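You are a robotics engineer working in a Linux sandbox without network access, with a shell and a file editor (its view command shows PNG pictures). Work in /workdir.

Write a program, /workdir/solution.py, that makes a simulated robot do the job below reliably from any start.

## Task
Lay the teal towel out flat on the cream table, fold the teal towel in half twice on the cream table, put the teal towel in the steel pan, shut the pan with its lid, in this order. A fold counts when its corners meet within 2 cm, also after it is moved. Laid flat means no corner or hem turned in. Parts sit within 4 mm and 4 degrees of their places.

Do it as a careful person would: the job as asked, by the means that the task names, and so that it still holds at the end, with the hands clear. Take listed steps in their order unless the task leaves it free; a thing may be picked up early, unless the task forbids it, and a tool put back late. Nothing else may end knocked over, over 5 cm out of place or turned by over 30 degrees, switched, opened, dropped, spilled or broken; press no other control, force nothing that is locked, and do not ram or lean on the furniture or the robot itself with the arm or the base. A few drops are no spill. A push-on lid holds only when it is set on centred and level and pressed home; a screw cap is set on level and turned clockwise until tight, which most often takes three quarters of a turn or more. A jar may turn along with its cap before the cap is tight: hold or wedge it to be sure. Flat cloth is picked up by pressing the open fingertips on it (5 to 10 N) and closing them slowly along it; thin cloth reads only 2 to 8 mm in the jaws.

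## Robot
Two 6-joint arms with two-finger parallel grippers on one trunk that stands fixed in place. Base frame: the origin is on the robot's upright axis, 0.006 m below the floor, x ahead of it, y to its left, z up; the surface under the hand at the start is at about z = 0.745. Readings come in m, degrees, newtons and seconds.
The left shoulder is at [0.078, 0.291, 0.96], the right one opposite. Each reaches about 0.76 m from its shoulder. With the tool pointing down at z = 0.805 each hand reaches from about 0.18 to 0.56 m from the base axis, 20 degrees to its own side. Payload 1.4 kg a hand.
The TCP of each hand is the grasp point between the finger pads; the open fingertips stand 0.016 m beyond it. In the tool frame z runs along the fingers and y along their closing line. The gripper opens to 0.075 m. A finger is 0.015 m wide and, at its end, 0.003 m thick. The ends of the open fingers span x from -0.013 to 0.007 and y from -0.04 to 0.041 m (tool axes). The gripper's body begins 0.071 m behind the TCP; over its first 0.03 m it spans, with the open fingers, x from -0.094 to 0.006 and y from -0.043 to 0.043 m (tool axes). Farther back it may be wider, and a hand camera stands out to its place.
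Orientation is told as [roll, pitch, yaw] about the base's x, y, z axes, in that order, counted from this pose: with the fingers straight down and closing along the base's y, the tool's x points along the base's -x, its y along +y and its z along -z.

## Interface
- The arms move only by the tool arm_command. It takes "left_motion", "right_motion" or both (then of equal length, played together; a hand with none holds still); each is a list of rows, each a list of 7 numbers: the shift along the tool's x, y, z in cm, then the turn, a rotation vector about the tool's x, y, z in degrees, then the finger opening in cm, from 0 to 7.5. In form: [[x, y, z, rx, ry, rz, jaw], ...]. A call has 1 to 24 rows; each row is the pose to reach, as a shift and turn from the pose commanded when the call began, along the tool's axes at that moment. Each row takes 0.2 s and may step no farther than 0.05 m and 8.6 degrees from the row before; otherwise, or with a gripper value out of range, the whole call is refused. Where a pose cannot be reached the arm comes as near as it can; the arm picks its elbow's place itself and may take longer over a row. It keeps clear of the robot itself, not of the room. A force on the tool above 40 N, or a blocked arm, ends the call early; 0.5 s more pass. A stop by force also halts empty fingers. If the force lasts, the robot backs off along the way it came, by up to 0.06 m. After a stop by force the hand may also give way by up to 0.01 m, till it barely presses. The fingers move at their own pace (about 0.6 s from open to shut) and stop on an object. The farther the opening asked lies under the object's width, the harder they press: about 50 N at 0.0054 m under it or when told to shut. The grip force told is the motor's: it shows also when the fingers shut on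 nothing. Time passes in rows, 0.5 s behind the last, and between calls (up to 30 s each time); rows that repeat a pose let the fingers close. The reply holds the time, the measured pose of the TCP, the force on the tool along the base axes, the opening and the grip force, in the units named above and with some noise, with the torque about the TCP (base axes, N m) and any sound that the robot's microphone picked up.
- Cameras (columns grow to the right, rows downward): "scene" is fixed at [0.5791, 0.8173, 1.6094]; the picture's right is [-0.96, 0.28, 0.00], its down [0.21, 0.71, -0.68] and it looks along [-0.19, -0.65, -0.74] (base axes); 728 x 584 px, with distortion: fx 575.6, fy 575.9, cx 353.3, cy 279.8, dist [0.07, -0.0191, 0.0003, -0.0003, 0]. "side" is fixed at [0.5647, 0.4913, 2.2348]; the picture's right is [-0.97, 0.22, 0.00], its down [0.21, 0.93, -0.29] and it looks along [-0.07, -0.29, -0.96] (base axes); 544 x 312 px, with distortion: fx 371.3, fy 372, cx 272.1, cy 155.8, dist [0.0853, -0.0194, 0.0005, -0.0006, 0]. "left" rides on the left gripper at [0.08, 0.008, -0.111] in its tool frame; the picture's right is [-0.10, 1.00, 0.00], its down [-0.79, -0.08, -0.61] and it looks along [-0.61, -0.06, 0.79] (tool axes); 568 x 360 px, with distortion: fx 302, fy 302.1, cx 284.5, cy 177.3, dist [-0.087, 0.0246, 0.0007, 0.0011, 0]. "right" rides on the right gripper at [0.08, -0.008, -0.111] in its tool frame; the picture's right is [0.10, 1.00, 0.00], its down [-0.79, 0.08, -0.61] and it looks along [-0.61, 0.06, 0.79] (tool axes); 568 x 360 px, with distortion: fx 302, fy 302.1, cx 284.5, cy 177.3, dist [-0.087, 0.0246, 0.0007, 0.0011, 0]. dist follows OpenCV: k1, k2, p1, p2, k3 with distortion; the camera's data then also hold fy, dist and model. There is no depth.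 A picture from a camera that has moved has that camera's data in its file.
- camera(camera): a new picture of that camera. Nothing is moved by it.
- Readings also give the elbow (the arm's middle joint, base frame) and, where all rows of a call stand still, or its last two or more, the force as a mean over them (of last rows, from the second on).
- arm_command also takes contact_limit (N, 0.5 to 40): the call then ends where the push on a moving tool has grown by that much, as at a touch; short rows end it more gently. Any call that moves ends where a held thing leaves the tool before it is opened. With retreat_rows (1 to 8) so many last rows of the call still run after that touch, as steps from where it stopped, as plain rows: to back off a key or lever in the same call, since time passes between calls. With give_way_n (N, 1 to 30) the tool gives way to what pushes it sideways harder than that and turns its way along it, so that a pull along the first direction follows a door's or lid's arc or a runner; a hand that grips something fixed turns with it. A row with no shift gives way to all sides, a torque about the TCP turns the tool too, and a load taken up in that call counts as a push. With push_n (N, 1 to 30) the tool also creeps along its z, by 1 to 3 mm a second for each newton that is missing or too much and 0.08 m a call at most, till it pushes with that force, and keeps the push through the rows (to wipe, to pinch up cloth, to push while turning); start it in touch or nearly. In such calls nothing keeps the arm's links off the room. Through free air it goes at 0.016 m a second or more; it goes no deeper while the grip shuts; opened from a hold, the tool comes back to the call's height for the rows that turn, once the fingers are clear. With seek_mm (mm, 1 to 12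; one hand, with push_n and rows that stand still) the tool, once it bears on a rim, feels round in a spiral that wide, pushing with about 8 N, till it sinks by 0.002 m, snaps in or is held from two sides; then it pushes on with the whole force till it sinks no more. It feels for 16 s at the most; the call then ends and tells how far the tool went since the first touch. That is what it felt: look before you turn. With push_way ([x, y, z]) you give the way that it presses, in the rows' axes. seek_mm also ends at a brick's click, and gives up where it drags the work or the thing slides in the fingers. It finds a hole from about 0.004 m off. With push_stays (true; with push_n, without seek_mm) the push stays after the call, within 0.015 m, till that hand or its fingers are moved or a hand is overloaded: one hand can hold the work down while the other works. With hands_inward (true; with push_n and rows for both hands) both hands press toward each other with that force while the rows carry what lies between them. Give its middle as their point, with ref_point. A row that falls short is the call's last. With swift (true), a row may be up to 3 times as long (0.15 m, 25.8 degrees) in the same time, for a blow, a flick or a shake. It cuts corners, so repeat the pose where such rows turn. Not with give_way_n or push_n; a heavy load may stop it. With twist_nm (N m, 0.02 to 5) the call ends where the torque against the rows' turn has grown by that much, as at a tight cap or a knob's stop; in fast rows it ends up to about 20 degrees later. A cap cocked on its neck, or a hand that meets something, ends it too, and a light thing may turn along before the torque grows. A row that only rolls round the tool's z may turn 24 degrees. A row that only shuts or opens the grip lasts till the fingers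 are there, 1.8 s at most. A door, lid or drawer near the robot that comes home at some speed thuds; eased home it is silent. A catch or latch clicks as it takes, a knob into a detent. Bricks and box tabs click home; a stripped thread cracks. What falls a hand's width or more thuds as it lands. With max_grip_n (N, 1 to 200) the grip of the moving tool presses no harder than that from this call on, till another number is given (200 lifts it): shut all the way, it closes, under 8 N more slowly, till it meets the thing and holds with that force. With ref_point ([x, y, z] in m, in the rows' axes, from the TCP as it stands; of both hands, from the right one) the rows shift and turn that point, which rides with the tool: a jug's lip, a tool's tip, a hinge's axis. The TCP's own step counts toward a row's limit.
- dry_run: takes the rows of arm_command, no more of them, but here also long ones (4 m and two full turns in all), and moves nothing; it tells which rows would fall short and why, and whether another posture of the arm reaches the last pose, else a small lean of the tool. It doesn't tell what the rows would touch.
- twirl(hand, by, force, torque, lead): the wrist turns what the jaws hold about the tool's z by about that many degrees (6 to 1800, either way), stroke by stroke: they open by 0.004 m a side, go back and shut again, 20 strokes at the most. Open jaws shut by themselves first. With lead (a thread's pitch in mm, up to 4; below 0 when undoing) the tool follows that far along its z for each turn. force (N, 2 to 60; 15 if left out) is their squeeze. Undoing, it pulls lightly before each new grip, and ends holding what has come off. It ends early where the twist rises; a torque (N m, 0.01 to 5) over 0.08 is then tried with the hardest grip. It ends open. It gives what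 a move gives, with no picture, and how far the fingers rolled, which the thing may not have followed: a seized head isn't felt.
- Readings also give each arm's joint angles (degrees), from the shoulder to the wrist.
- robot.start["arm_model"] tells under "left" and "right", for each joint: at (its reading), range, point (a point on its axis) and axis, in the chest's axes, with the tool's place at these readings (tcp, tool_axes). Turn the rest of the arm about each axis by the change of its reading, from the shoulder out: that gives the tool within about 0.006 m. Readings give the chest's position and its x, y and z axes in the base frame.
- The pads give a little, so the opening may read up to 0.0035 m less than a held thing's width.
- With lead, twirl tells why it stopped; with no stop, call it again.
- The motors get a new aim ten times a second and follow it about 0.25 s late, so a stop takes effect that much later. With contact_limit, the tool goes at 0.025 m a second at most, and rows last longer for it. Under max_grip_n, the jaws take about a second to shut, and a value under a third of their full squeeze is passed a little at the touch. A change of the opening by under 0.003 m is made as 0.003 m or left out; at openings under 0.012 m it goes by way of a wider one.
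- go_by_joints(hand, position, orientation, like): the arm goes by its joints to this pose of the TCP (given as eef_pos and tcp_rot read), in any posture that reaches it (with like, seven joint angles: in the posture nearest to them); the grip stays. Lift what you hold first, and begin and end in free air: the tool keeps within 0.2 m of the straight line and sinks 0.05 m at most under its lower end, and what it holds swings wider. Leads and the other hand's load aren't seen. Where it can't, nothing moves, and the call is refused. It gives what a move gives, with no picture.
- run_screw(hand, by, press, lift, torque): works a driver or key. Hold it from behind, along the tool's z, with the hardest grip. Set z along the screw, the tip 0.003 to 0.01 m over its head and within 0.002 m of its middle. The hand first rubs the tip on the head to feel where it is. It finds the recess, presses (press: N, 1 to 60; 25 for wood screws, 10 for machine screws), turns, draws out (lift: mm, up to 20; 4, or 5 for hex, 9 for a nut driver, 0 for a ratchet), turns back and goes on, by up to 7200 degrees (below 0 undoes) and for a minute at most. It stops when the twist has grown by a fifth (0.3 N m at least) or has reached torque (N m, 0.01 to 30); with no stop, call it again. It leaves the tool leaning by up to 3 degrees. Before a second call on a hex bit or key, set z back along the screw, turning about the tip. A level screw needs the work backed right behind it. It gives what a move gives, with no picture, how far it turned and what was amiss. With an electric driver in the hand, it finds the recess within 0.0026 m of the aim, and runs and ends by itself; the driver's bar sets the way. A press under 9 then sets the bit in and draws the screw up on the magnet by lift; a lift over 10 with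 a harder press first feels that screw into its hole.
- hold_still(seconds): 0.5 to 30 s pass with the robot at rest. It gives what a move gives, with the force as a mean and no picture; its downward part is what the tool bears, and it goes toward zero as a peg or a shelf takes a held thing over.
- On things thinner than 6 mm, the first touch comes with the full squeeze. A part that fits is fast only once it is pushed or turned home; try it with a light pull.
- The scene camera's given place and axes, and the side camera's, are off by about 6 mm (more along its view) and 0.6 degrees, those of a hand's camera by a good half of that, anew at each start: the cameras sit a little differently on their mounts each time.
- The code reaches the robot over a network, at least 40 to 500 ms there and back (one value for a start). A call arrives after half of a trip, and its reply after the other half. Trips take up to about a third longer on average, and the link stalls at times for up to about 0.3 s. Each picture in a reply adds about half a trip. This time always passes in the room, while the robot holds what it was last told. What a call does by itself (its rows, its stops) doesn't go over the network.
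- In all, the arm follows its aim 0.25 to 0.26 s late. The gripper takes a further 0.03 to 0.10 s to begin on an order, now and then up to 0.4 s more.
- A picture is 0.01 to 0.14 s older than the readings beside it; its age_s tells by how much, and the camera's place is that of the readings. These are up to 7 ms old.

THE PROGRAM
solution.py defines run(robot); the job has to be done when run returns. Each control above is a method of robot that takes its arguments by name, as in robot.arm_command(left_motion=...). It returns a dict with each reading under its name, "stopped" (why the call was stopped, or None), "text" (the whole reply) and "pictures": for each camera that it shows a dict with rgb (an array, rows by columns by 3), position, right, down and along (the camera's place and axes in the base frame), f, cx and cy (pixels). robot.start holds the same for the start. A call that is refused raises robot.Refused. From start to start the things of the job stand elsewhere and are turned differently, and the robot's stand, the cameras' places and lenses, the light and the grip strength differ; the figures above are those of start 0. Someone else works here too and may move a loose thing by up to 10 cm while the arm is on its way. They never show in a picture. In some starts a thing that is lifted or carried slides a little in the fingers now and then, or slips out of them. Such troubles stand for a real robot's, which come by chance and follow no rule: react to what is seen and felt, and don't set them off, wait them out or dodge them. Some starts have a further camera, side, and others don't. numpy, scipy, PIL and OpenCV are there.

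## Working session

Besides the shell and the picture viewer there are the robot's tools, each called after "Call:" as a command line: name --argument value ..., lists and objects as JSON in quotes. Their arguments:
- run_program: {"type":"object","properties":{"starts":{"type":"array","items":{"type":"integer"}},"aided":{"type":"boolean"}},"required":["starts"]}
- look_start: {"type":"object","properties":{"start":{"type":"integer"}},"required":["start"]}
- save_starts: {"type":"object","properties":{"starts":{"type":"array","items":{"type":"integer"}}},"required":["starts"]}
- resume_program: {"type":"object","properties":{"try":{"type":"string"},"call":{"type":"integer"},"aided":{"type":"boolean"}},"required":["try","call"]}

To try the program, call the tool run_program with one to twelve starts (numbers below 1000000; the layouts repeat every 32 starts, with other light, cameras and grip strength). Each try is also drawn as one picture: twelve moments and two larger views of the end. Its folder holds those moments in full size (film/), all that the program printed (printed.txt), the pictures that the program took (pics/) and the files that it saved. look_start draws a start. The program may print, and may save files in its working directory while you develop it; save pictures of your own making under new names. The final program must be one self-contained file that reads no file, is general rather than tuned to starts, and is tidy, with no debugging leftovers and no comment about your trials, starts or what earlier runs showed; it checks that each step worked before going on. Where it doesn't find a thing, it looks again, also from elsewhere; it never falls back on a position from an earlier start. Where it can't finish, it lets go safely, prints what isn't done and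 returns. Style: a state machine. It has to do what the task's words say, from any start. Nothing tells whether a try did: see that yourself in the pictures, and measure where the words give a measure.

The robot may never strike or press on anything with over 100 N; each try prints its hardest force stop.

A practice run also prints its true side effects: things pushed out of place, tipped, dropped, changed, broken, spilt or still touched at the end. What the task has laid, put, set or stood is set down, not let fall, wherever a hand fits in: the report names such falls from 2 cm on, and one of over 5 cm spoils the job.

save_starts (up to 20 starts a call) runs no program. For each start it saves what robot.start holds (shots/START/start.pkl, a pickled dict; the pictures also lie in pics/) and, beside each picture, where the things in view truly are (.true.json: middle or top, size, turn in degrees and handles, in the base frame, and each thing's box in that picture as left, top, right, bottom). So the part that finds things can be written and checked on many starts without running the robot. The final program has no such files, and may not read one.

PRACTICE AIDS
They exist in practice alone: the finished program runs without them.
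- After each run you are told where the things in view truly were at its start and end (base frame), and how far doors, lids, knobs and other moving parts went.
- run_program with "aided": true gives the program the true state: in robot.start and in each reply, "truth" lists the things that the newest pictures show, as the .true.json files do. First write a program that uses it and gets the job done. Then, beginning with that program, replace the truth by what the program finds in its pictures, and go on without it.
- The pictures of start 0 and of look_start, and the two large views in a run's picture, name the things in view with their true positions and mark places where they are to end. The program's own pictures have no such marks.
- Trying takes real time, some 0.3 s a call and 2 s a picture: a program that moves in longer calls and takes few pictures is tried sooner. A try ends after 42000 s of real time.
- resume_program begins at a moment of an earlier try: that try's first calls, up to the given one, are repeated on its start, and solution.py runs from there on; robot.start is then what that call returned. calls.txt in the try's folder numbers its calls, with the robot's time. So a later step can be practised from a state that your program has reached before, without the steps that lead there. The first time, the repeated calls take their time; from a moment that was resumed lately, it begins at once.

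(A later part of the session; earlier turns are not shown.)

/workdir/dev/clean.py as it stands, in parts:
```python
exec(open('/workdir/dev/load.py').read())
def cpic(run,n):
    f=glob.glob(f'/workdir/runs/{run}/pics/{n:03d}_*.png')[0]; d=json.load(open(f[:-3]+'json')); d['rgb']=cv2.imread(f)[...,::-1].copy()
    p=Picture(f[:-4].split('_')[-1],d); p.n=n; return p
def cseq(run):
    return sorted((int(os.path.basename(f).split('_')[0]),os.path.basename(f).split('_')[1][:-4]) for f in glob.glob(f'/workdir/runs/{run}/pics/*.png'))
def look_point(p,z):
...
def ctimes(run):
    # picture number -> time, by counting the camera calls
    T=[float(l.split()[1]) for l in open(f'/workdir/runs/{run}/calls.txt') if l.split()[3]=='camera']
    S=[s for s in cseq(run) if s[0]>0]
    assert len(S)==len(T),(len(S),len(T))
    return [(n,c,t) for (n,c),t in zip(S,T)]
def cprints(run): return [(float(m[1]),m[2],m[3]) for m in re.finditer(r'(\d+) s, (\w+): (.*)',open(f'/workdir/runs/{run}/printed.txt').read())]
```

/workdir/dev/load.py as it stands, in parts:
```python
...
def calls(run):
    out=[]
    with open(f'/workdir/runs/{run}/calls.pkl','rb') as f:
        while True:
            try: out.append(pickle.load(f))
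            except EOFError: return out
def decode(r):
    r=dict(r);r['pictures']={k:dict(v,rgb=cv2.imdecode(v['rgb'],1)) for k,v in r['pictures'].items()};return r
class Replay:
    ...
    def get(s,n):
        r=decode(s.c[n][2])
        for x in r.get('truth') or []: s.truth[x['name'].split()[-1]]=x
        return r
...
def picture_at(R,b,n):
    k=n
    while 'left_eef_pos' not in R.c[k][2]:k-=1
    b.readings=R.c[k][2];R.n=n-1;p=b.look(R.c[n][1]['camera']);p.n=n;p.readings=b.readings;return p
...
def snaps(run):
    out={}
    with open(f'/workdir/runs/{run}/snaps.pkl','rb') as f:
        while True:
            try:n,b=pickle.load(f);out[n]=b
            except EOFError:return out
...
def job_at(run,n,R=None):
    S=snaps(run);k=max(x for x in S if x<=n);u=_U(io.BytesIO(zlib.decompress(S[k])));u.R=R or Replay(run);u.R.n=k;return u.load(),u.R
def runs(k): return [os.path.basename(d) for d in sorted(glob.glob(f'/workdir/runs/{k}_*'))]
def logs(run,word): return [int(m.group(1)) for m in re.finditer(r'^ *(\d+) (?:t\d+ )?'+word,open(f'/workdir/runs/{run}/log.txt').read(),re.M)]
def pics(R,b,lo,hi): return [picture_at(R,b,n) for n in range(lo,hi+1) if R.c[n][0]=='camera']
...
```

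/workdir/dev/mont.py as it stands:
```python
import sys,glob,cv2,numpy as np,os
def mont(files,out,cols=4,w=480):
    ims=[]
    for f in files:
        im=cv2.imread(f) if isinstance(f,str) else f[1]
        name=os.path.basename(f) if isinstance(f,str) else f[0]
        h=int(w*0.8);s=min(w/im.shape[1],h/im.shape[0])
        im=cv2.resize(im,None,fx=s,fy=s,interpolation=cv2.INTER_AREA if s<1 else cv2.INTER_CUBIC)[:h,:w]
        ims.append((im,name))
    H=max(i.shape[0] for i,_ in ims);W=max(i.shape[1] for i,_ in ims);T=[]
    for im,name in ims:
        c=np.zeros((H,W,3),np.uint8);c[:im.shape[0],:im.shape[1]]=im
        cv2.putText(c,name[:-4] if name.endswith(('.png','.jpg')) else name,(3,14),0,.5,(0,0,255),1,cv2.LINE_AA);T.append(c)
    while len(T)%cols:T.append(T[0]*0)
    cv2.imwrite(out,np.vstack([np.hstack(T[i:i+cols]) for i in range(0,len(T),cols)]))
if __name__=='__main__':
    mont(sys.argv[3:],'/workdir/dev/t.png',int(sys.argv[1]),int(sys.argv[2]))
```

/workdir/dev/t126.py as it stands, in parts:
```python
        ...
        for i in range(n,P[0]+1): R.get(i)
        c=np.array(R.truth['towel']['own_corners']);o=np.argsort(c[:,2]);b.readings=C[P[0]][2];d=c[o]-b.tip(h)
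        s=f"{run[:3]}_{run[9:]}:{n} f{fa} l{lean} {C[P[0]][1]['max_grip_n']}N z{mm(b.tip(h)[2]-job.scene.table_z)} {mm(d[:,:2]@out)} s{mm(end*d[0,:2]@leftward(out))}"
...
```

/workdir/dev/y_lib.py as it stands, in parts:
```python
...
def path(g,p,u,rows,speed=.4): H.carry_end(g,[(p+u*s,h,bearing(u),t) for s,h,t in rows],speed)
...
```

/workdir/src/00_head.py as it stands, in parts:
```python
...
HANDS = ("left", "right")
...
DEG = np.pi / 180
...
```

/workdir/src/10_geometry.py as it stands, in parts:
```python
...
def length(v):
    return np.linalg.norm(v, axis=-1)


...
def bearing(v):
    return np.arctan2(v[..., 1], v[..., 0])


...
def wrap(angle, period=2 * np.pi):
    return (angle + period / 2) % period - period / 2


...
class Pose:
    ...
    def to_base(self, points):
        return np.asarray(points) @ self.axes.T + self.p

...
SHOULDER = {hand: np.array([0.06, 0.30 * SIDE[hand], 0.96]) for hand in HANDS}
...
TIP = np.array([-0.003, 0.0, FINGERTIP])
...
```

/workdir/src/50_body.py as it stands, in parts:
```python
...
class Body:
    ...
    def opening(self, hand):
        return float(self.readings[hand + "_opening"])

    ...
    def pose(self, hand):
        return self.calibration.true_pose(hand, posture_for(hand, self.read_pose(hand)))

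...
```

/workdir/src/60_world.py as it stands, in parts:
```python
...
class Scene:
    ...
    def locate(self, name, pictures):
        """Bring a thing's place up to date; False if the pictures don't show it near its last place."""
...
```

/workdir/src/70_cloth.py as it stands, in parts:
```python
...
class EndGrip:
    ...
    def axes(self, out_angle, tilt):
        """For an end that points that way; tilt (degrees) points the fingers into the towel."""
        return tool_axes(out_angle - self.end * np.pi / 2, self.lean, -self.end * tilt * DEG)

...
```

```bash
cd /workdir; cat > dev/t138.py <<'E'
exec(open('/workdir/dev/load.py').read())
L=[];E=[]
for k in sys.argv[1:]:
  for run in runs(k):
    T=open(f'runs/{run}/log.txt').read()
    for m in re.finditer(r'(\d+) took o([\d.]+) GAP (\d+) (.*)\n(?:.*locate.*\n)* *\d+ laid ([\d.]+)\n *\d+ off o[\d.]+ GAP (\d+)',T):
        E.append((int(m[6]),run,int(m[1]),float(m[2]),int(m[3]),m[4],1000*float(m[5])))
E.sort(reverse=True)
pickle.dump(E,open('dev/stows.pkl','wb'))
for g,run,n,o,g0,d,o2 in E:
    print(run.replace('start',''),n,f'o{o}>{o2:.1f} gap {g0}>{g}',d if g>25 else '')
for g,run,n,o,g0,d,o2 in E[:12]+E[-12:]:
    C=calls(run);r=decode(C[n][2]);im=list(r['pictures'].values())[0]['rgb']
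    L.append((f"{run.replace('start','')} o{o} {g0}>{g}",im[20:260,134:434,::-1]))
mont(L,'dev/t.png',6,260)
E
python3 dev/t138.py 113 115 118 119 120
```

```text
118_91 783 o13.7>9.5 gap 176>260 [[-5, 40, 16], [5, 43, 17], [11, 46, 32], [-11, -129, 35]]
118_95 895 o16.9>12.8 gap 19>237 [[0, -1, 20], [6, -3, 25], [-1, 11, 42], [-5, -8, 50]]
118_95 334 o15.7>11.0 gap 23>183 [[2, -1, 25], [4, 1, 35], [4, 8, 41], [-11, -9, 59]]
120_104 960 o13.3>9.9 gap 11>172 [[4, -1, 24], [-3, 6, 34], [2, -1, 45], [-2, -5, 59]]
120_104 1226 o11.6>8.8 gap 14>139 [[4, 2, 18], [1, 1, 44], [-1, 6, 49], [-4, -8, 56]]
120_89 795 o14.0>10.9 gap 9>112 [[-5, 1, 3], [1, 2, 21], [4, 2, 28], [0, -5, 37]]
119_73 401 o11.3>6.7 gap 12>38 [[4, 1, 36], [0, 6, 37], [-3, -6, 47], [-1, 0, 57]]
115_81 421 o10.4>6.8 gap 13>32 [[3, 0, 28], [5, 3, 38], [-5, -6, 59], [-3, 3, 62]]
115_82 303 o12.2>10.3 gap 9>29 [[4, 0, 18], [-2, 0, 37], [1, 5, 43], [-2, -4, 61]]
119_89 479 o14.0>10.1 gap 21>28 [[7, 2, 15], [-3, 4, 24], [3, 6, 37], [-7, -12, 50]]
119_205 296 o16.0>9.4 gap 11>28 [[0, -2, 23], [1, 4, 28], [-2, -6, 31], [1, 3, 48]]
115_86 894 o11.4>9.3 gap 16>26 [[-5, -4, 27], [-3, 1, 39], [7, 5, 50], [0, -2, 58]]
120_205 312 o14.4>9.0 gap 13>25 
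118_91 304 o10.4>6.4 gap 12>23 
120_73 668 o11.9>9.3 gap 15>22 
120_105 872 o15.7>11.5 gap 11>22 
119_97 352 o11.5>8.3 gap 13>18 
118_73 312 o10.4>7.8 gap 14>18 
119_96 626 o10.7>7.0 gap 9>17 
119_95 288 o16.6>10.6 gap 21>17 
115_87 867 o14.5>9.5 gap 23>17 
120_108 406 o13.6>10.2 gap 17>16 
120_102 1043 o13.5>9.7 gap 13>16 
119_212 376 o11.1>10.5 gap 11>16 
119_98 832 o11.2>8.5 gap 11>15 
115_84 812 o12.4>7.9 gap 16>15 
119_99 765 o9.5>6.3 gap 13>14 
118_94 703 o9.9>5.5 gap 18>13 
118_90 406 o12.5>10.1 gap 9>13 
118_88 624 o14.6>9.5 gap 16>13 
115_82 660 o11.5>9.0 gap 10>13 
115_83 408 o19.2>16.4 gap 18>12 Traceback (most recent call last):
  File "/workdir/dev/t138.py", line 13, in <module>
    C=calls(run);r=decode(C[n][2]);im=list(r['pictures'].values())[0]['rgb']
                                      ~~~~~~~~~~~~~~~~~~~~~~~~~~~~^^^
IndexError: list index out of range
```

View /workdir/dev/t.png

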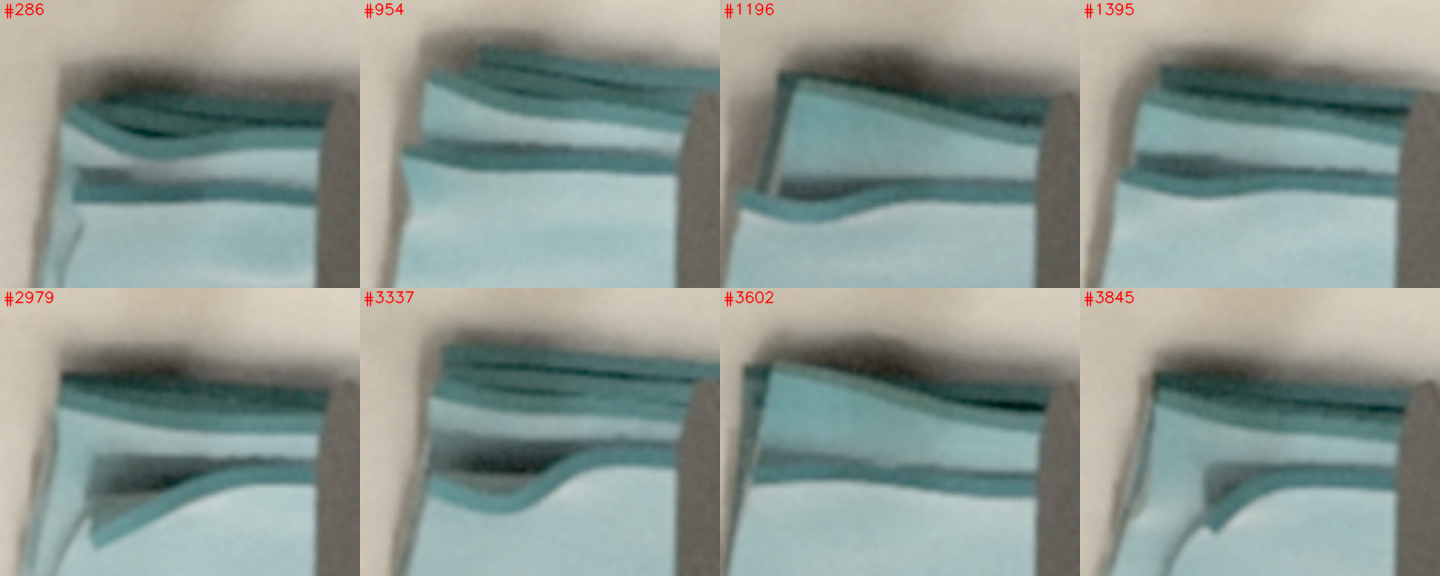

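```bash
cd /workdir; cat dev/harness.py | head -40; ls runs/120_start104/pics | wc -l; ls runs/120_start104; python3 - <<'E'
import pickle
E=pickle.load(open('dev/stows.pkl','rb'))
for g,run,n,o,g0,d,o2 in E: print(g,[r[2] for r in eval(d)],end='; ')
E
```

```text
# ======== development harness (not part of the final program)
import pickle as _pk, sys as _sys, time as _time, traceback as _tb
np.set_printoptions(precision=3, suppress=True, linewidth=220)
TRUTH = {}
class Logged:
    def __init__(s, robot):
        s.r = robot; s.start = robot.start; s.Refused = robot.Refused; s.n = 0; s.t = 0
        s.f = open('calls.pkl', 'wb'); s.keep('start', {}, robot.start)
    def keep(s, name, kw, r):
        for x in r.get('truth') or []: TRUTH[x['name'].split()[-1]] = x
        s.t = r.get('t', s.t)
        c = dict(r); c['pictures'] = {k: dict(v, rgb=cv2.imencode('.png', v['rgb'])[1]) for k, v in r.get('pictures', {}).items()}
        _pk.dump((name, kw, c), s.f); s.f.flush()
        if r.get('stopped') and 'as was asked' not in r['stopped'] and not ('push_n' in kw and 'left the tool' in r['stopped']): print('   STOP', s.n, r['stopped'].split(';')[0][11:100])
        for k in r:
            if any(w in k for w in ('sound', 'short', 'heard', 'note')): print('   NOTE', s.n, k, r[k])
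    def __getattr__(s, name):
        def call(**kw):
            s.n += 1; r = getattr(s.r, name)(**kw); s.keep(name, kw, r); return r
        return call
def logged(fn):
    def go(robot):
        global ROBOT
        out = _sys.stdout; _sys.stdout = open('log.txt', 'w', buffering=1); t0 = _time.time()
        try:
            ROBOT = Logged(robot); fn(ROBOT)
        except Exception:
            _tb.print_exc(file=_sys.stdout); out.write(_tb.format_exc()[-300:])
        finally:
            print('real', round(_time.time() - t0), 'cpu', round(_time.process_time())); _sys.stdout = out
    return go
526
calls.pkl
calls.txt
film
film.png
log.txt
pics
printed.txt
snaps.pkl
solution.py
260 [16, 17, 32, 35]; 237 [20, 25, 42, 50]; 183 [25, 35, 41, 59]; 172 [24, 34, 45, 59]; 139 [18, 44, 49, 56]; 112 [3, 21, 28, 37]; 38 [36, 37, 47, 57]; 32 [28, 38, 59, 62]; 29 [18, 37, 43, 61]; 28 [15, 24, 37, 50]; 28 [23, 28, 31, 48]; 26 [27, 39, 50, 58]; 25 [26, 29, 42, 50]; 23 [30, 30, 48, 50]; 22 [18, 38, 41, 48]; 22 [18, 34, 37, 53]; 18 [18, 36, 46, 51]; 18 [16, 27, 35, 57]; 17 [24, 36, 44, 52]; 17 [21, 23, 41, 48]; 17 [29, 29, 51, 64]; 16 [19, 30, 47, 58]; 16 [27, 41, 44, 54]; 16 [20, 34, 35, 55]; 15 [10, 30, 31, 55]; 15 [23, 39, 44, 66]; 14 [20, 27, 46, 54]; 13 [29, 30, 51, 64]; 13 [29, 39, 48, 54]; 13 [29, 35, 39, 55]; 13 [22, 38, 42, 63]; 12 [25, 32, 41, 44]; 
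```

```bash
cd /workdir; cat > dev/t139.py <<'E'
exec(open('/workdir/dev/load.py').read())
E=pickle.load(open('dev/stows.pkl','rb'));L=[]
for i,(g,run,n,o,g0,d,o2) in enumerate(E[1:]):
    C=calls(run);h=[x for x in HANDS if x+'_motion' in C[n-1][1]][0]
    def cor(k):
        t=[x for x in C[k][2].get('truth') or [] if 'towel' in x['name']]
        return np.array(t[0]['own_corners']) if t else None
    k0=max(k for k in range(n-20,n) if C[k][0]=='camera');c0=cor(k0);order=np.argsort(c0[:,2]);s=''
    job,_=job_at(run,n,R=type('R',(),{})());b=job.body
    def rel(k):
        kk=k
        while 'left_eef_pos' not in C[kk][2]:kk-=1
        b.readings=C[kk][2];P=b.pose(h);c=cor(k)
        return None if c is None else np.round(1000*(c[order]-P.to_base(TIP))@P.axes).astype(int),b.opening(h)
    kp=[k for k in range(k0,n) if 'push_n' in C[k][1]][0]
    r0,_=rel(kp);r,_=rel(n);sg=np.sign(r[:,0].mean())
    s=f"{run.replace('start','')}:{n} {h[0]}{sg:+.0f} {g0}>{g} pre x{r0[:,0]*int(sg)} y{r0[:,1]} z{-r0[0,2]} | x{r[:,0]*int(sg)} z{-r[:,2]} |"
    for k in range(n-1,n+6):
        r,o=rel(k)
        if C[k][0]!='camera': s+=f" {1000*o:.1f}"+('' if r is None or np.abs(r).max()<75 else f"L{np.abs(r).max(1).argmax()+1}")
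    print(s)
    if i<6 or i>24:
        f=sorted(glob.glob(f'runs/{run}/pics/*.png'),key=lambda f:int(os.path.basename(f).split('_')[0]));f=[x for x in f if '/000_' not in x]
        j=sum(C[k][0]=='camera' for k in range(n+1))-1;L.append((f"{run.replace('start','')} {g0}>{g}",cv2.imread(f[j])[20:260,134:434]))
mont(L,'dev/t.png',6,260)
E
python3 dev/t139.py
```

```text
118_95:895 r+1 19>237 pre x[21 25 32 21] y[  5  -2   3 -11] z1 | x[23 26 31 15] z[ 1  6 23 31] | 16.9 13.7L1 12.8L1 12.8L1 12.8L1
118_95:334 r+1 23>183 pre x[22 27 32 21] y[ 4 -1  2 -4] z-2 | x[27 29 35 12] z[ 4 14 20 38] | 15.7 13.7L1 12.6L1 11.0L1 10.8L1
120_104:960 r+1 11>172 pre x[26 25 24 14] y[-3  4 -1  2] z3 | x[22 21 18 12] z[ 7 17 28 41] | 13.3 11.9 10.2 9.9L1 9.9L1
120_104:1226 r+1 14>139 pre x[26 27 30 17] y[-2 -3  2 -7] z4 | x[26 19 21  8] z[ 2 27 33 38] | 11.6 10.5L1 9.2L1 8.8L1 8.8L1Traceback (most recent call last):
  File "/workdir/dev/t139.py", line 4, in <module>
    C=calls(run);h=[x for x in HANDS if x+'_motion' in C[n-1][1]][0]
                   ~~~~~~~~~~~~~~~~~~~~~~~~~~~~~~~~~~~~~~~~~~~~~~^^^
IndexError: list index out of range
```

```bash
cd /workdir; sed -i "s/in C\[n-1\]\[1\]\]\[0\]/in C[n-2][1]][0]/" dev/t139.py; python3 dev/t139.py
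```

```text
118_95:895 r+1 19>237 pre x[21 25 32 21] y[  5  -2   3 -11] z1 | x[23 26 31 15] z[ 1  6 23 31] | 16.9 13.7L1 12.8L1 12.8L1 12.8L1
118_95:334 r+1 23>183 pre x[22 27 32 21] y[ 4 -1  2 -4] z-2 | x[27 29 35 12] z[ 4 14 20 38] | 15.7 13.7L1 12.6L1 11.0L1 10.8L1
120_104:960 r+1 11>172 pre x[26 25 24 14] y[-3  4 -1  2] z3 | x[22 21 18 12] z[ 7 17 28 41] | 13.3 11.9 10.2 9.9L1 9.9L1
120_104:1226 r+1 14>139 pre x[26 27 30 17] y[-2 -3  2 -7] z4 | x[26 19 21  8] z[ 2 27 33 38] | 11.6 10.5L1 9.2L1 8.8L1 8.8L1Traceback (most recent call last):
  File "/workdir/dev/t139.py", line 15, in <module>
    kp=[k for k in range(k0,n) if 'push_n' in C[k][1]][0]
       ~~~~~~~~~~~~~~~~~~~~~~~~~~~~~~~~~~~~~~~~~~~~~~~^^^
IndexError: list index out of range
```

```bash
cd /workdir; sed -i "s/range(n-20,n) if C\[k\]\[0\]=='camera'/range(n-22,n-3) if C[k][0]=='camera'/" dev/t139.py; python3 dev/t139.py
```

```text
118_95:895 r+1 19>237 pre x[21 25 32 21] y[  5  -2   3 -11] z1 | x[23 26 31 15] z[ 1  6 23 31] | 16.9 13.7L1 12.8L1 12.8L1 12.8L1
118_95:334 r+1 23>183 pre x[22 27 32 21] y[ 4 -1  2 -4] z-2 | x[27 29 35 12] z[ 4 14 20 38] | 15.7 13.7L1 12.6L1 11.0L1 10.8L1
120_104:960 r+1 11>172 pre x[26 25 24 14] y[-3  4 -1  2] z3 | x[22 21 18 12] z[ 7 17 28 41] | 13.3 11.9 10.2 9.9L1 9.9L1
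120_104:1226 r+1 14>139 pre x[26 27 30 17] y[-2 -3  2 -7] z4 | x[26 19 21  8] z[ 2 27 33 38] | 11.6 10.5L1 9.2L1 8.8L1 8.8L1
120_89:795 r+1 9>112 pre x[29 28 33 23] y[ 2  1 -3 -5] z-5 | x[114  30  30  23] z[-185    7   15   21] | 12.9L1 11.2L1 11.2L1 11.2L1 10.9
119_73:401 r-1 12>38 pre x[17 18 18 12] y[  5   1   4 -14] z2 | x[12 12  7  2] z[18 17 38 28] | 11.3 11.0 8.7 6.1 6.1
115_81:421 r-1 13>32 pre x[26 29 23 12] y[  1  -8 -16  -2] z6 | x[16 17  7  1] z[ 9 20 42 38] | 10.4 9.9 7.7 7.6 7.4
115_82:303 r-1 9>29 pre x[21 19 28 18] y[-16  -2   1  -1] z2 | x[23 18 24 15] z[ 1 20 26 44] | 12.2 12.2 10.3 10.3 10.3
119_89:479 r+1 21>28 pre x[29 25 29 19] y[-1  7  1 -2] z-2 | x[31 24 27  5] z[ 2 10 24 33] | 14.0 10.9 10.1 10.1 10.1
119_205:296 r+1 11>28 pre x[23 28 29 21] y[  6  -2  -2 -24] z0 | x[21 25 23 16] z[ 3  9 29 11] | 16.0 14.4 11.7 11.7 9.4
115_86:894 r-1 16>26 pre x[13 22 33 22] y[-2  0  0 -2] z0 | x[11 18 29 19] z[ 8 19 29 38] | 11.4 11.4 9.7 9.7 9.5
120_205:312 r+1 13>25 pre x[19 22 28 18] y[  5  -1  -7 -14] z1 | x[15 19 22  9] z[ 7 10 23 30] | 14.4 12.9 11.3 11.3 9.0
118_91:304 r+1 12>23 pre x[25 15 20 15] y[-6  6  6 -9] z3 | x[22 13 13  7] z[11 10 28 29] | 10.4 9.7 6.9 6.4 6.4
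120_73:668 r-1 15>22 pre x[23 25 21 14] y[ -1  -3  -7 -13] z-2 | x[25 27 20 14] z[-1 19 22 29] | 11.9 11.6 10.4 9.9 9.9
120_105:872 r-1 11>22 pre x[21 22 22 12] y[ 1  0 -7 -9] z-4 | x[24 24 22 16] z[-3 13 16 32] | 15.7 14.7 13.3 11.9 11.9
119_97:352 r+1 13>18 pre x[27 28 31 14] y[-6  1  3  6] z4 | x[29 23 20 11] z[ 6 24 33 37] | 11.5 10.2 8.6 8.6 8.3
118_73:312 r-1 14>18 pre x[14 20 21 13] y[ 7  4 -2 -7] z-1 | x[12 17 15  3] z[-3  8 16 38] | 10.4 10.4 9.9 7.8 7.8
119_96:626 r+1 9>17 pre x[23 20 16 12] y[-8 -3  9 -4] z6 | x[20 15  8  4] z[11 22 28 36] | 10.7 8.5 7.8 7.8 7.0
119_95:288 r+1 21>17 pre x[22 25 33 20] y[  3  -3   0 -10] z0 | x[25 26 34 16] z[ 2  4 22 29] | 16.6 15.3 12.6 12.1 11.0
115_87:867 r+1 23>17 pre x[19 26 30 14] y[ 0 -9  5 -1] z3 | x[12 15 19 -5] z[ 9 10 32 43] | 14.5 13.0 11.5 11.2 10.9
120_108:406 r+1 17>16 pre x[20 26 27 11] y[ 1 -2  2  0] z3 | x[14 22 12  1] z[ 1 14 29 39] | 13.6 12.4 11.0 10.8 10.4
120_102:1043 r+1 13>16 pre x[28 33 36 21] y[-1  3  0 -2] z-1 | x[29 31 32 21] z[ 6 20 23 33] | 13.5 12.2 11.6 10.0 10.0
119_212:376 r-1 11>16 pre x[14 21 26 18] y[ -6  -8  -1 -12] z0 | x[14 21 24 18] z[ 0 14 15 35] | 11.1 11.1 10.8 10.8 10.5
119_98:832 r-1 11>15 pre x[20 22 28 17] y[-7 -9  1  1] z-5 | x[17 23 26 14] z[-8 12 13 37] | 11.2 10.4 8.8 8.6 8.5
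115_84:812 r+1 16>15 pre x[24 20 24  3] y[-1 -4 -7  2] z5 | x[16 14 15 -5] z[ 5 21 27 44] | 12.4 10.9 8.6 8.3 8.3
119_99:765 r+1 13>14 pre x[25 23 25 11] y[-1  4  0 -2] z6 | x[22 15  8  4] z[ 5 11 29 37] | 9.5 6.7 6.5 6.3 6.3
118_94:703 r+1 18>13 pre x[22 12 19 12] y[-3  3 11 -7] z4 | x[22 10 13 -4] z[12  8 31 40] | 9.9 6.9 6.2 5.7 5.5
118_90:406 r-1 9>13 pre x[22 23 26 21] y[-2 -1  2 -9] z2 | x[16 16 18 13] z[10 20 29 35] | 12.5 12.1 10.5 10.1 10.1
118_88:624 r+1 16>13 pre x[27 30 30 20] y[ 8  1 16  0] z-2 | x[26 27 28 14] z[ 9 15 19 35] | 14.6 13.4 11.8 11.5 11.2
115_82:660 r-1 10>13 pre x[16 16 25 13] y[ -6  -3 -11 -10] z2 | x[16 16 24 14] z[ 0 16 20 41] | 11.5 11.3 9.2 9.2 9.2
115_83:408 r+1 18>12 pre x[33 37 36 27] y[ -5   2   0 -17] z2 | x[32 34 33 24] z[ 9 16 28 24] | 19.2 18.9 17.8 17.5 16.4
```

View /workdir/dev/t.png

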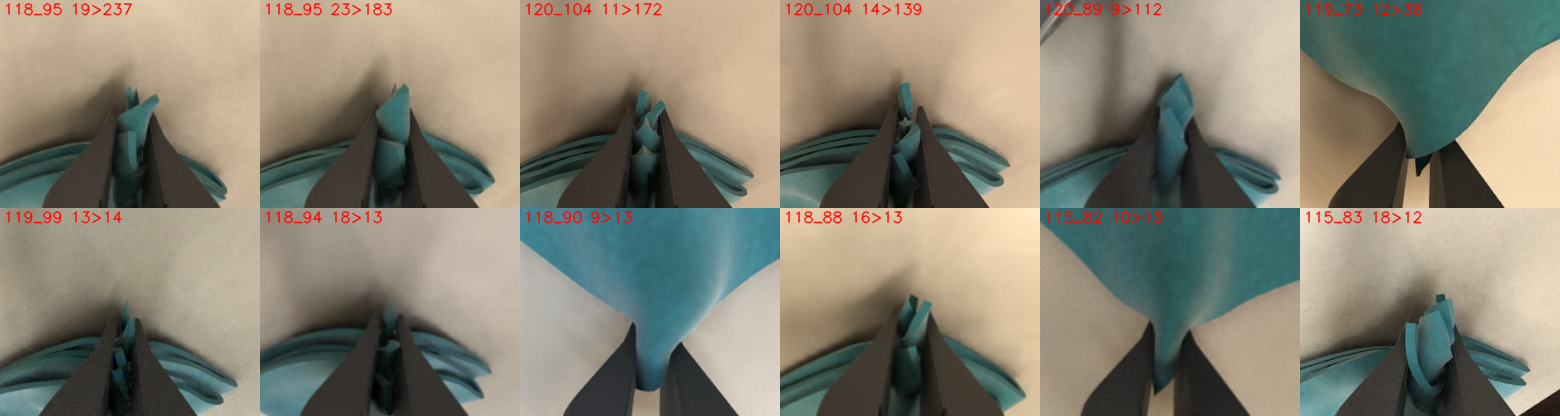

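```bash
cd /workdir; cat > dev/t140.py <<'E'
exec(open('/workdir/dev/load.py').read())
E=pickle.load(open('dev/stows.pkl','rb'));L=[]
for i,(g,run,n,o,g0,d,o2) in enumerate(E[1:]):
    C=calls(run);h='right';T=open(f'runs/{run}/log.txt').read()
    m=[m for m in re.finditer(r'(\d+) stow CornerGrip\(hand=.*end=(-?\d), facing=(-?\d), lean=(-?\d+)',T) if int(m[1])<n][-1]
    job,_=job_at(run,n,R=type('R',(),{})());b=job.body
    kp=[k for k in range(n-14,n) if 'push_n' in C[k][1]]
    s=f"{run.replace('start',''):8s} >{g:3d} e{m[2]} f{m[3]} l{m[4]} slips{T.count('slipped')} p{C[kp[0]][1]['push_n']},{C[kp[1]][1]['push_n']}"
    for k in (kp[0]-1,kp[0],kp[-1]):
        b.readings=r=C[k][2];P=b.pose(h)
        if k<kp[0]: P0=P;s+=f" r{length(P.p[:2]-SHOULDER[h][:2]):.2f} yaw{wrap(bearing(-P.axes[:,0])-bearing(P.p-SHOULDER[h]))/DEG:.0f}";continue
        d=1000*(P.to_base(TIP)-P0.to_base(TIP))@P0.axes
        s+=f" | d{d[0]:.0f},{d[1]:.0f} z{1000*(P.to_base(TIP)[2]-job.scene.table_z):.1f} roll{P.axes[2,1]/DEG:.1f} o{1000*b.opening(h):.0f} g{r[h+'_gripper_force']:.0f}"
    print(s,len(kp))
E
python3 dev/t140.py; cat > dev/t141.py <<'E'
exec(open('/workdir/dev/clean.py').read())
L=[]
for run in runs(124):
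    S=ctimes(run)
    for t,st,msg in cprints(run):
        if st=='CHECK_PAN':
            P=[s for s in S if s[2]<=t+.5];k=max(i for i,s in enumerate(P) if s[1]=='scene')
            a=cpic(run,P[k-1][0]).rgb[::2,100:468:2,::-1];b=cpic(run,P[k+2][0]).rgb[20:200,194:374,::-1]
            L.append((f"{run[-4:]} {t:.0f} {msg[-8:]}",np.hstack([a,b])))
mont(L,'dev/t.png',4,370)
E
python3 dev/t141.py
```

```text
118_95   >237 e-1 f-1 l0 slips0 p4,10 r0.50 yaw80 | d-2,1 z-0.7 roll-0.6 o75 g0 | d-0,5 z-3.1 roll0.5 o20 g10 2
118_95   >183 e-1 f-1 l0 slips0 p4,10 r0.49 yaw75 | d-0,-0 z2.3 roll-0.5 o75 g0 | d-1,-2 z-3.3 roll-0.4 o20 g10 2
120_104  >172 e-1 f-1 l-5 slips2 p4,10 r0.49 yaw69 | d0,-0 z2.9 roll-0.2 o75 g0 | d1,4 z1.0 roll0.2 o15 g10 3
120_104  >139 e-1 f-1 l-10 slips2 p4,10 r0.50 yaw69 | d0,-0 z3.8 roll-0.7 o75 g1 | d-1,6 z2.3 roll0.1 o12 g21 3
120_89   >112 e-1 f-1 l-5 slips1 p4,10 r0.48 yaw62 | d0,-0 z10.0 roll-0.7 o75 g0 | d-2,-5 z6.1 roll-2.0 o17 g10 2
119_73   > 38 e1 f1 l0 slips1 p4,10 r0.42 yaw25 | d-0,0 z0.8 roll-0.3 o75 g0 | d-1,10 z-2.1 roll2.3 o12 g11 2
115_81   > 32 e-1 f1 l-10 slips0 p4,10 r0.53 yaw-104 | d-2,-0 z0.2 roll0.6 o74 g0 | d-0,2 z-2.1 roll-0.3 o13 g9 2
115_82   > 29 e1 f1 l0 slips0 p4,10 r0.43 yaw21 | d0,-0 z-0.2 roll-0.0 o74 g0 | d-2,-16 z-2.8 roll-4.0 o13 g9 2
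119_89   > 28 e-1 f-1 l-10 slips1 p4,10 r0.50 yaw63 | d1,-0 z9.4 roll-0.6 o75 g0 | d-0,3 z4.7 roll-0.0 o15 g10 2
119_205  > 28 e-1 f-1 l-5 slips1 p4,10 r0.50 yaw76 | d-0,-1 z3.5 roll-0.5 o75 g0 | d2,2 z-0.0 roll0.3 o19 g9 2
115_86   > 26 e1 f1 l5 slips1 p4,10 r0.48 yaw12 | d0,0 z1.5 roll-0.2 o75 g0 | d-2,3 z-0.0 roll0.5 o13 g9 3
120_205  > 25 e-1 f-1 l-5 slips0 p4,10 r0.49 yaw72 | d0,1 z2.3 roll-0.1 o75 g0 | d-0,0 z0.3 roll0.4 o14 g10 4
118_91   > 23 e-1 f-1 l-10 slips1 p4,10 r0.50 yaw70 | d-0,0 z4.3 roll-0.3 o75 g0 | d1,4 z2.4 roll0.7 o12 g11 2
120_73   > 22 e1 f1 l0 slips1 p4,10 r0.41 yaw22 | d0,-1 z4.4 roll-0.1 o75 g0 | d-2,-4 z1.0 roll-0.7 o12 g21 2
120_105  > 22 e1 f1 l0 slips3 p4,10 r0.42 yaw20 | d0,-0 z5.8 roll-0.1 o74 g0 | d-1,8 z1.4 roll1.9 o16 g11 2
119_97   > 18 e-1 f-1 l-10 slips1 p4,10 r0.50 yaw66 | d1,0 z3.3 roll-0.3 o75 g0 | d1,2 z1.3 roll0.5 o15 g9 2
118_73   > 18 e1 f1 l0 slips1 p4,10 r0.43 yaw22 | d1,-1 z3.4 roll-0.3 o74 g0 | d-0,10 z0.2 roll1.8 o12 g11 2
119_96   > 17 e-1 f-1 l-15 slips0 p4,10 r0.50 yaw74 | d1,2 z2.0 roll0.0 o75 g1 | d3,5 z0.5 roll0.6 o14 g10 3
119_95   > 17 e-1 f-1 l0 slips0 p4,10 r0.50 yaw81 | d-1,-1 z1.2 roll-0.2 o75 g0 | d0,2 z-2.6 roll0.7 o19 g10 2
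115_87   > 17 e-1 f-1 l-5 slips1 p4,10 r0.50 yaw79 | d0,-1 z-0.5 roll-0.1 o75 g0 | d2,4 z-2.9 roll0.6 o16 g12 2
120_108  > 16 e-1 f-1 l-10 slips1 p4,10 r0.50 yaw72 | d0,1 z2.9 roll-0.4 o75 g0 | d1,4 z0.8 roll0.3 o18 g9 2
120_102  > 16 e-1 f-1 l0 slips0 p4,10 r0.50 yaw80 | d0,0 z2.7 roll-0.9 o75 g0 | d1,4 z-2.1 roll0.3 o16 g9 2
119_212  > 16 e1 f1 l0 slips0 p4,10 r0.42 yaw31 | d0,-0 z0.4 roll-0.4 o74 g0 | d-1,-17 z-2.0 roll-4.8 o12 g10 2
119_98   > 15 e-1 f1 l0 slips1 p4,10 r0.51 yaw-115 | d1,0 z7.8 roll0.9 o75 g0 | d14,1 z1.4 roll0.4 o12 g10 3
115_84   > 15 e-1 f-1 l-15 slips3 p4,10 r0.50 yaw72 | d1,0 z2.5 roll-0.6 o75 g0 | d1,2 z1.0 roll-0.0 o14 g10 2
119_99   > 14 e-1 f-1 l-10 slips1 p4,10 r0.50 yaw69 | d-0,-1 z0.1 roll0.0 o75 g0 | d1,1 z-2.0 roll0.5 o10 g13 2
118_94   > 13 e-1 f-1 l-15 slips0 p4,10 r0.51 yaw77 | d0,0 z3.1 roll-0.3 o75 g0 | d1,3 z1.9 roll0.3 o12 g9 2
118_90   > 13 e1 f1 l0 slips1 p4,10 r0.44 yaw21 | d0,0 z1.6 roll-0.3 o75 g0 | d-1,6 z-0.1 roll0.9 o15 g10 2
118_88   > 13 e-1 f-1 l0 slips0 p4,10 r0.51 yaw94 | d-0,-0 z5.4 roll-0.6 o75 g0 | d3,-1 z1.6 roll-0.2 o16 g10 2
115_82   > 13 e1 f1 l0 slips0 p4,10 r0.42 yaw23 | d-1,-1 z-0.8 roll-0.8 o74 g0 | d-1,-7 z-3.5 roll-2.3 o12 g11 3
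115_83   > 12 e-1 f-1 l-10 slips0 p4,10 r0.50 yaw59 | d0,-2 z6.9 roll-1.2 o75 g0 | d-2,-4 z3.1 roll-1.7 o22 g9 3
```

View /workdir/dev/t.png

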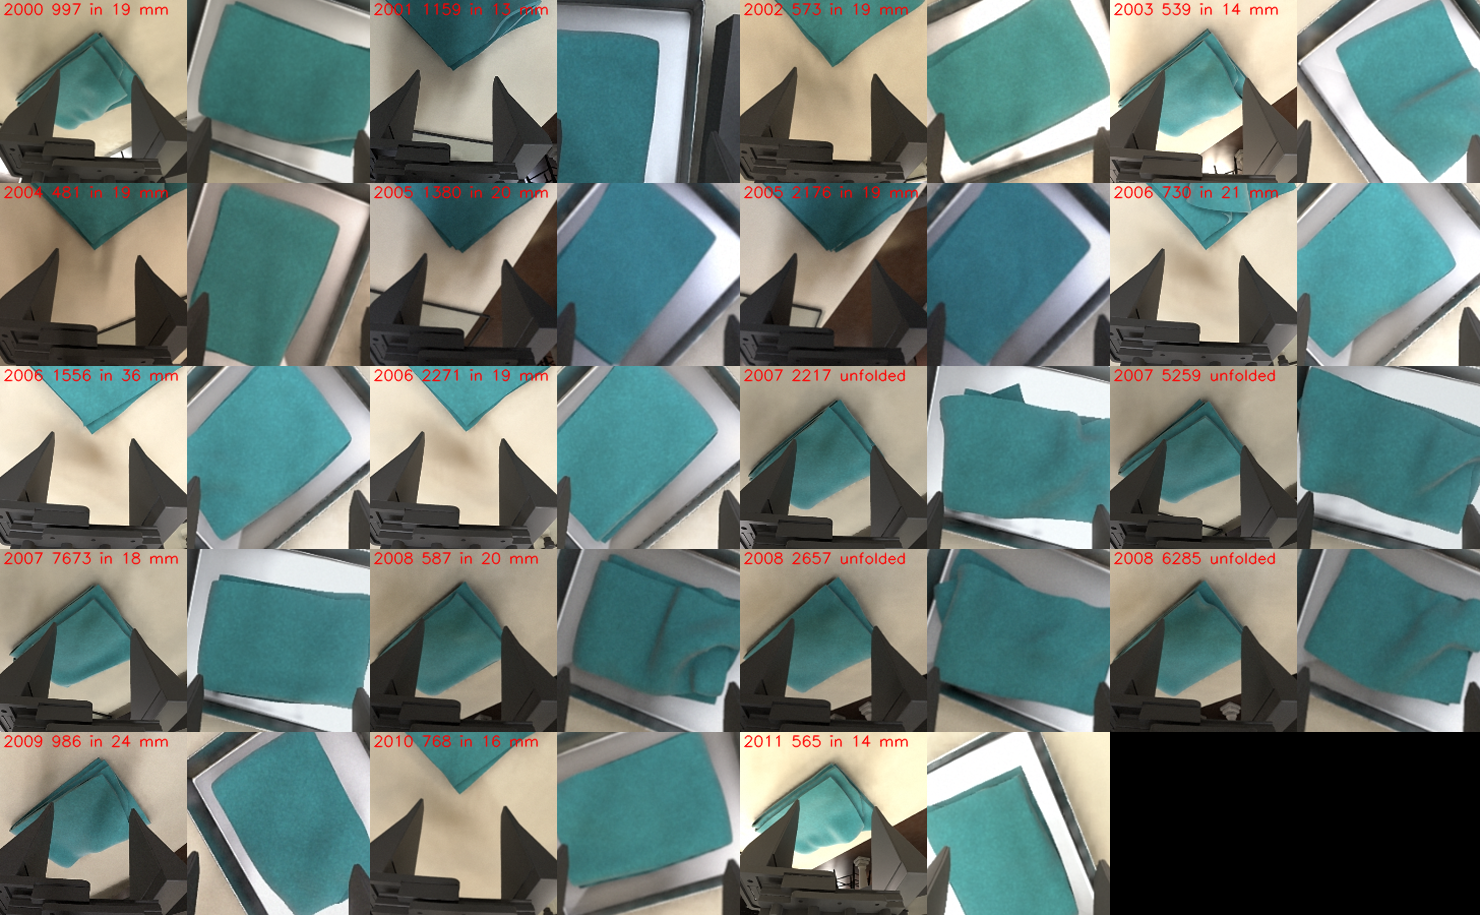

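```bash
cd /workdir; grep -h -A4 " stow " runs/113_start70/log.txt runs/110_start57/log.txt | cut -c1-150; cat > dev/t142.py <<'E'
exec(open('/workdir/dev/load.py').read())
class _U(pickle.Unpickler):
    def persistent_load(s,k): return None if k=='ROBOT' else (lambda *a:None) if k=='State' else globals().get(k) or type(k,(),{})
for k in sys.argv[1:]:
  for run in runs(k):
    T=open(f'runs/{run}/log.txt').read();C=None
    for m in re.finditer(r'stow CornerGrip\(hand=.(\w+).*end=(-?\d), facing=(-?\d), lean=(-?\d+).*\n(?:.*STOP.*\n)* *(\d+) took o([\d.]+) GAP (\d+) (.*)\n(?:.*(?:locate|laid|STOP|hang|lifted).*\n)* *\d+ off o[\d.]+ GAP (\d+) (\[\[.*?\]\])',T):
        C=C or calls(run);h=m[1];n=int(m[5]);S=snaps(run);job=_U(io.BytesIO(zlib.decompress(S[max(x for x in S if x<=n)]))).load();b=job.body
        def cor(k):
            t=[x for x in C[k][2].get('truth') or [] if 'towel' in x['name']]
            return np.array(t[0]['own_corners']) if t else None
        k0=max(k for k in range(n-22,n-3) if C[k][0]=='camera');order=np.argsort(cor(k0)[:,2])
        def rel(k):
            kk=k
            while 'left_eef_pos' not in C[kk][2]:kk-=1
            b.readings=C[kk][2];P=b.pose(h);c=cor(k)
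            return None if c is None else np.round(1000*(c[order]-P.to_base(TIP))@P.axes).astype(int)
        r0=rel([k for k in range(k0,n) if 'push_n' in C[k][1]][0]);lost=''
        for j in range(n,n+7):
            r=rel(j)
            if r is not None and b.opening(h)<.025 and np.abs(r).max()>70: lost=f'L{np.nonzero(np.abs(r).max(1)>70)[0]+1}'
        print(run.replace('start',''),f'e{m[2]} f{m[3]} l{m[4]} x{-r0[:,0]*int(m[3])} o{m[6]} {m[7]}>{m[9]}',lost)
E
python3 dev/t142.py 098 099 110 113
```

```text
     376 stow CornerGrip(hand='right', end=-1, facing=-1, lean=-15) [469, -424, 737] -167 20
     389 took o10.1 GAP 14 [[6, 1, 19], [4, 4, 34], [-6, 2, 51], [-5, -7, 56]]
     395 laid 0.0065 [[2, 3, 35], [-10, 4, 18], [-13, 7, 11], [12, 5, 35]]
     398 off o61.0 GAP 14 [[1, 4, 6], [5, 1, 11], [0, 0, 26], [-6, -6, 31]] [[56, 109, 11], [70, -106, 9], [-72, -117, 18], [-87, 94, 7]] 40
398 t735 CHECK_PAN 
--
     361 stow CornerGrip(hand='right', end=-1, facing=-1, jaw=0.075, lean=-15) [539, -347, 738] -113 20
     375 took o8.6 GAP 14 [[-1, 0, 17], [0, 3, 22], [5, 4, 29], [-4, -7, 36]]
     381 laid 0.0068 [[-7, -2, 20], [-6, -5, 6], [112, 149, -35], [6, -1, 22]]
     384 off o48.6 GAP 210 [[-10, 51, 6], [20, -151, 7], [-5, 57, 10], [-5, 43, 19]] [[54, 109, 10], [67, -112, 6], [-98, -99, 24], [-72, 110, 7]] 54
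384 t800 CHECK_PAN 
098_33 e-1 f-1 l-15 x[37 39 41 29] o19.5 14>8 
098_40 e-1 f-1 l0 x[23 27 35 20] o18.4 9>35 
098_41 e-1 f-1 l-10 x[28 31 38 25] o17.3 13>14 
099_50 e1 f1 l0 x[22 21 30 18] o15.0 10>17 
113_65 e-1 f-1 l0 x[33 35 34 23] o18.9 24>17 
113_66 e-1 f-1 l-5 x[20 26 26 13] o12.5 17>18 
113_66 e-1 f1 l0 x[27 28 26 18] o12.5 16>17 
113_69 e-1 f-1 l0 x[25 26 27 14] o12.0 16>14 
113_70 e-1 f-1 l-15 x[31 32 22 13] o10.1 14>14 
113_75 e-1 f-1 l0 x[26 31 26 18] o18.9 18>16 
113_75 e-1 f-1 l0 x[22 23 24 14] o13.8 18>12 
113_76 e-1 f-1 l-10 x[29 28 24 14] o11.0 21>23 
113_77 e1 f1 l0 x[22 25 28 12] o9.4 16>21 
```

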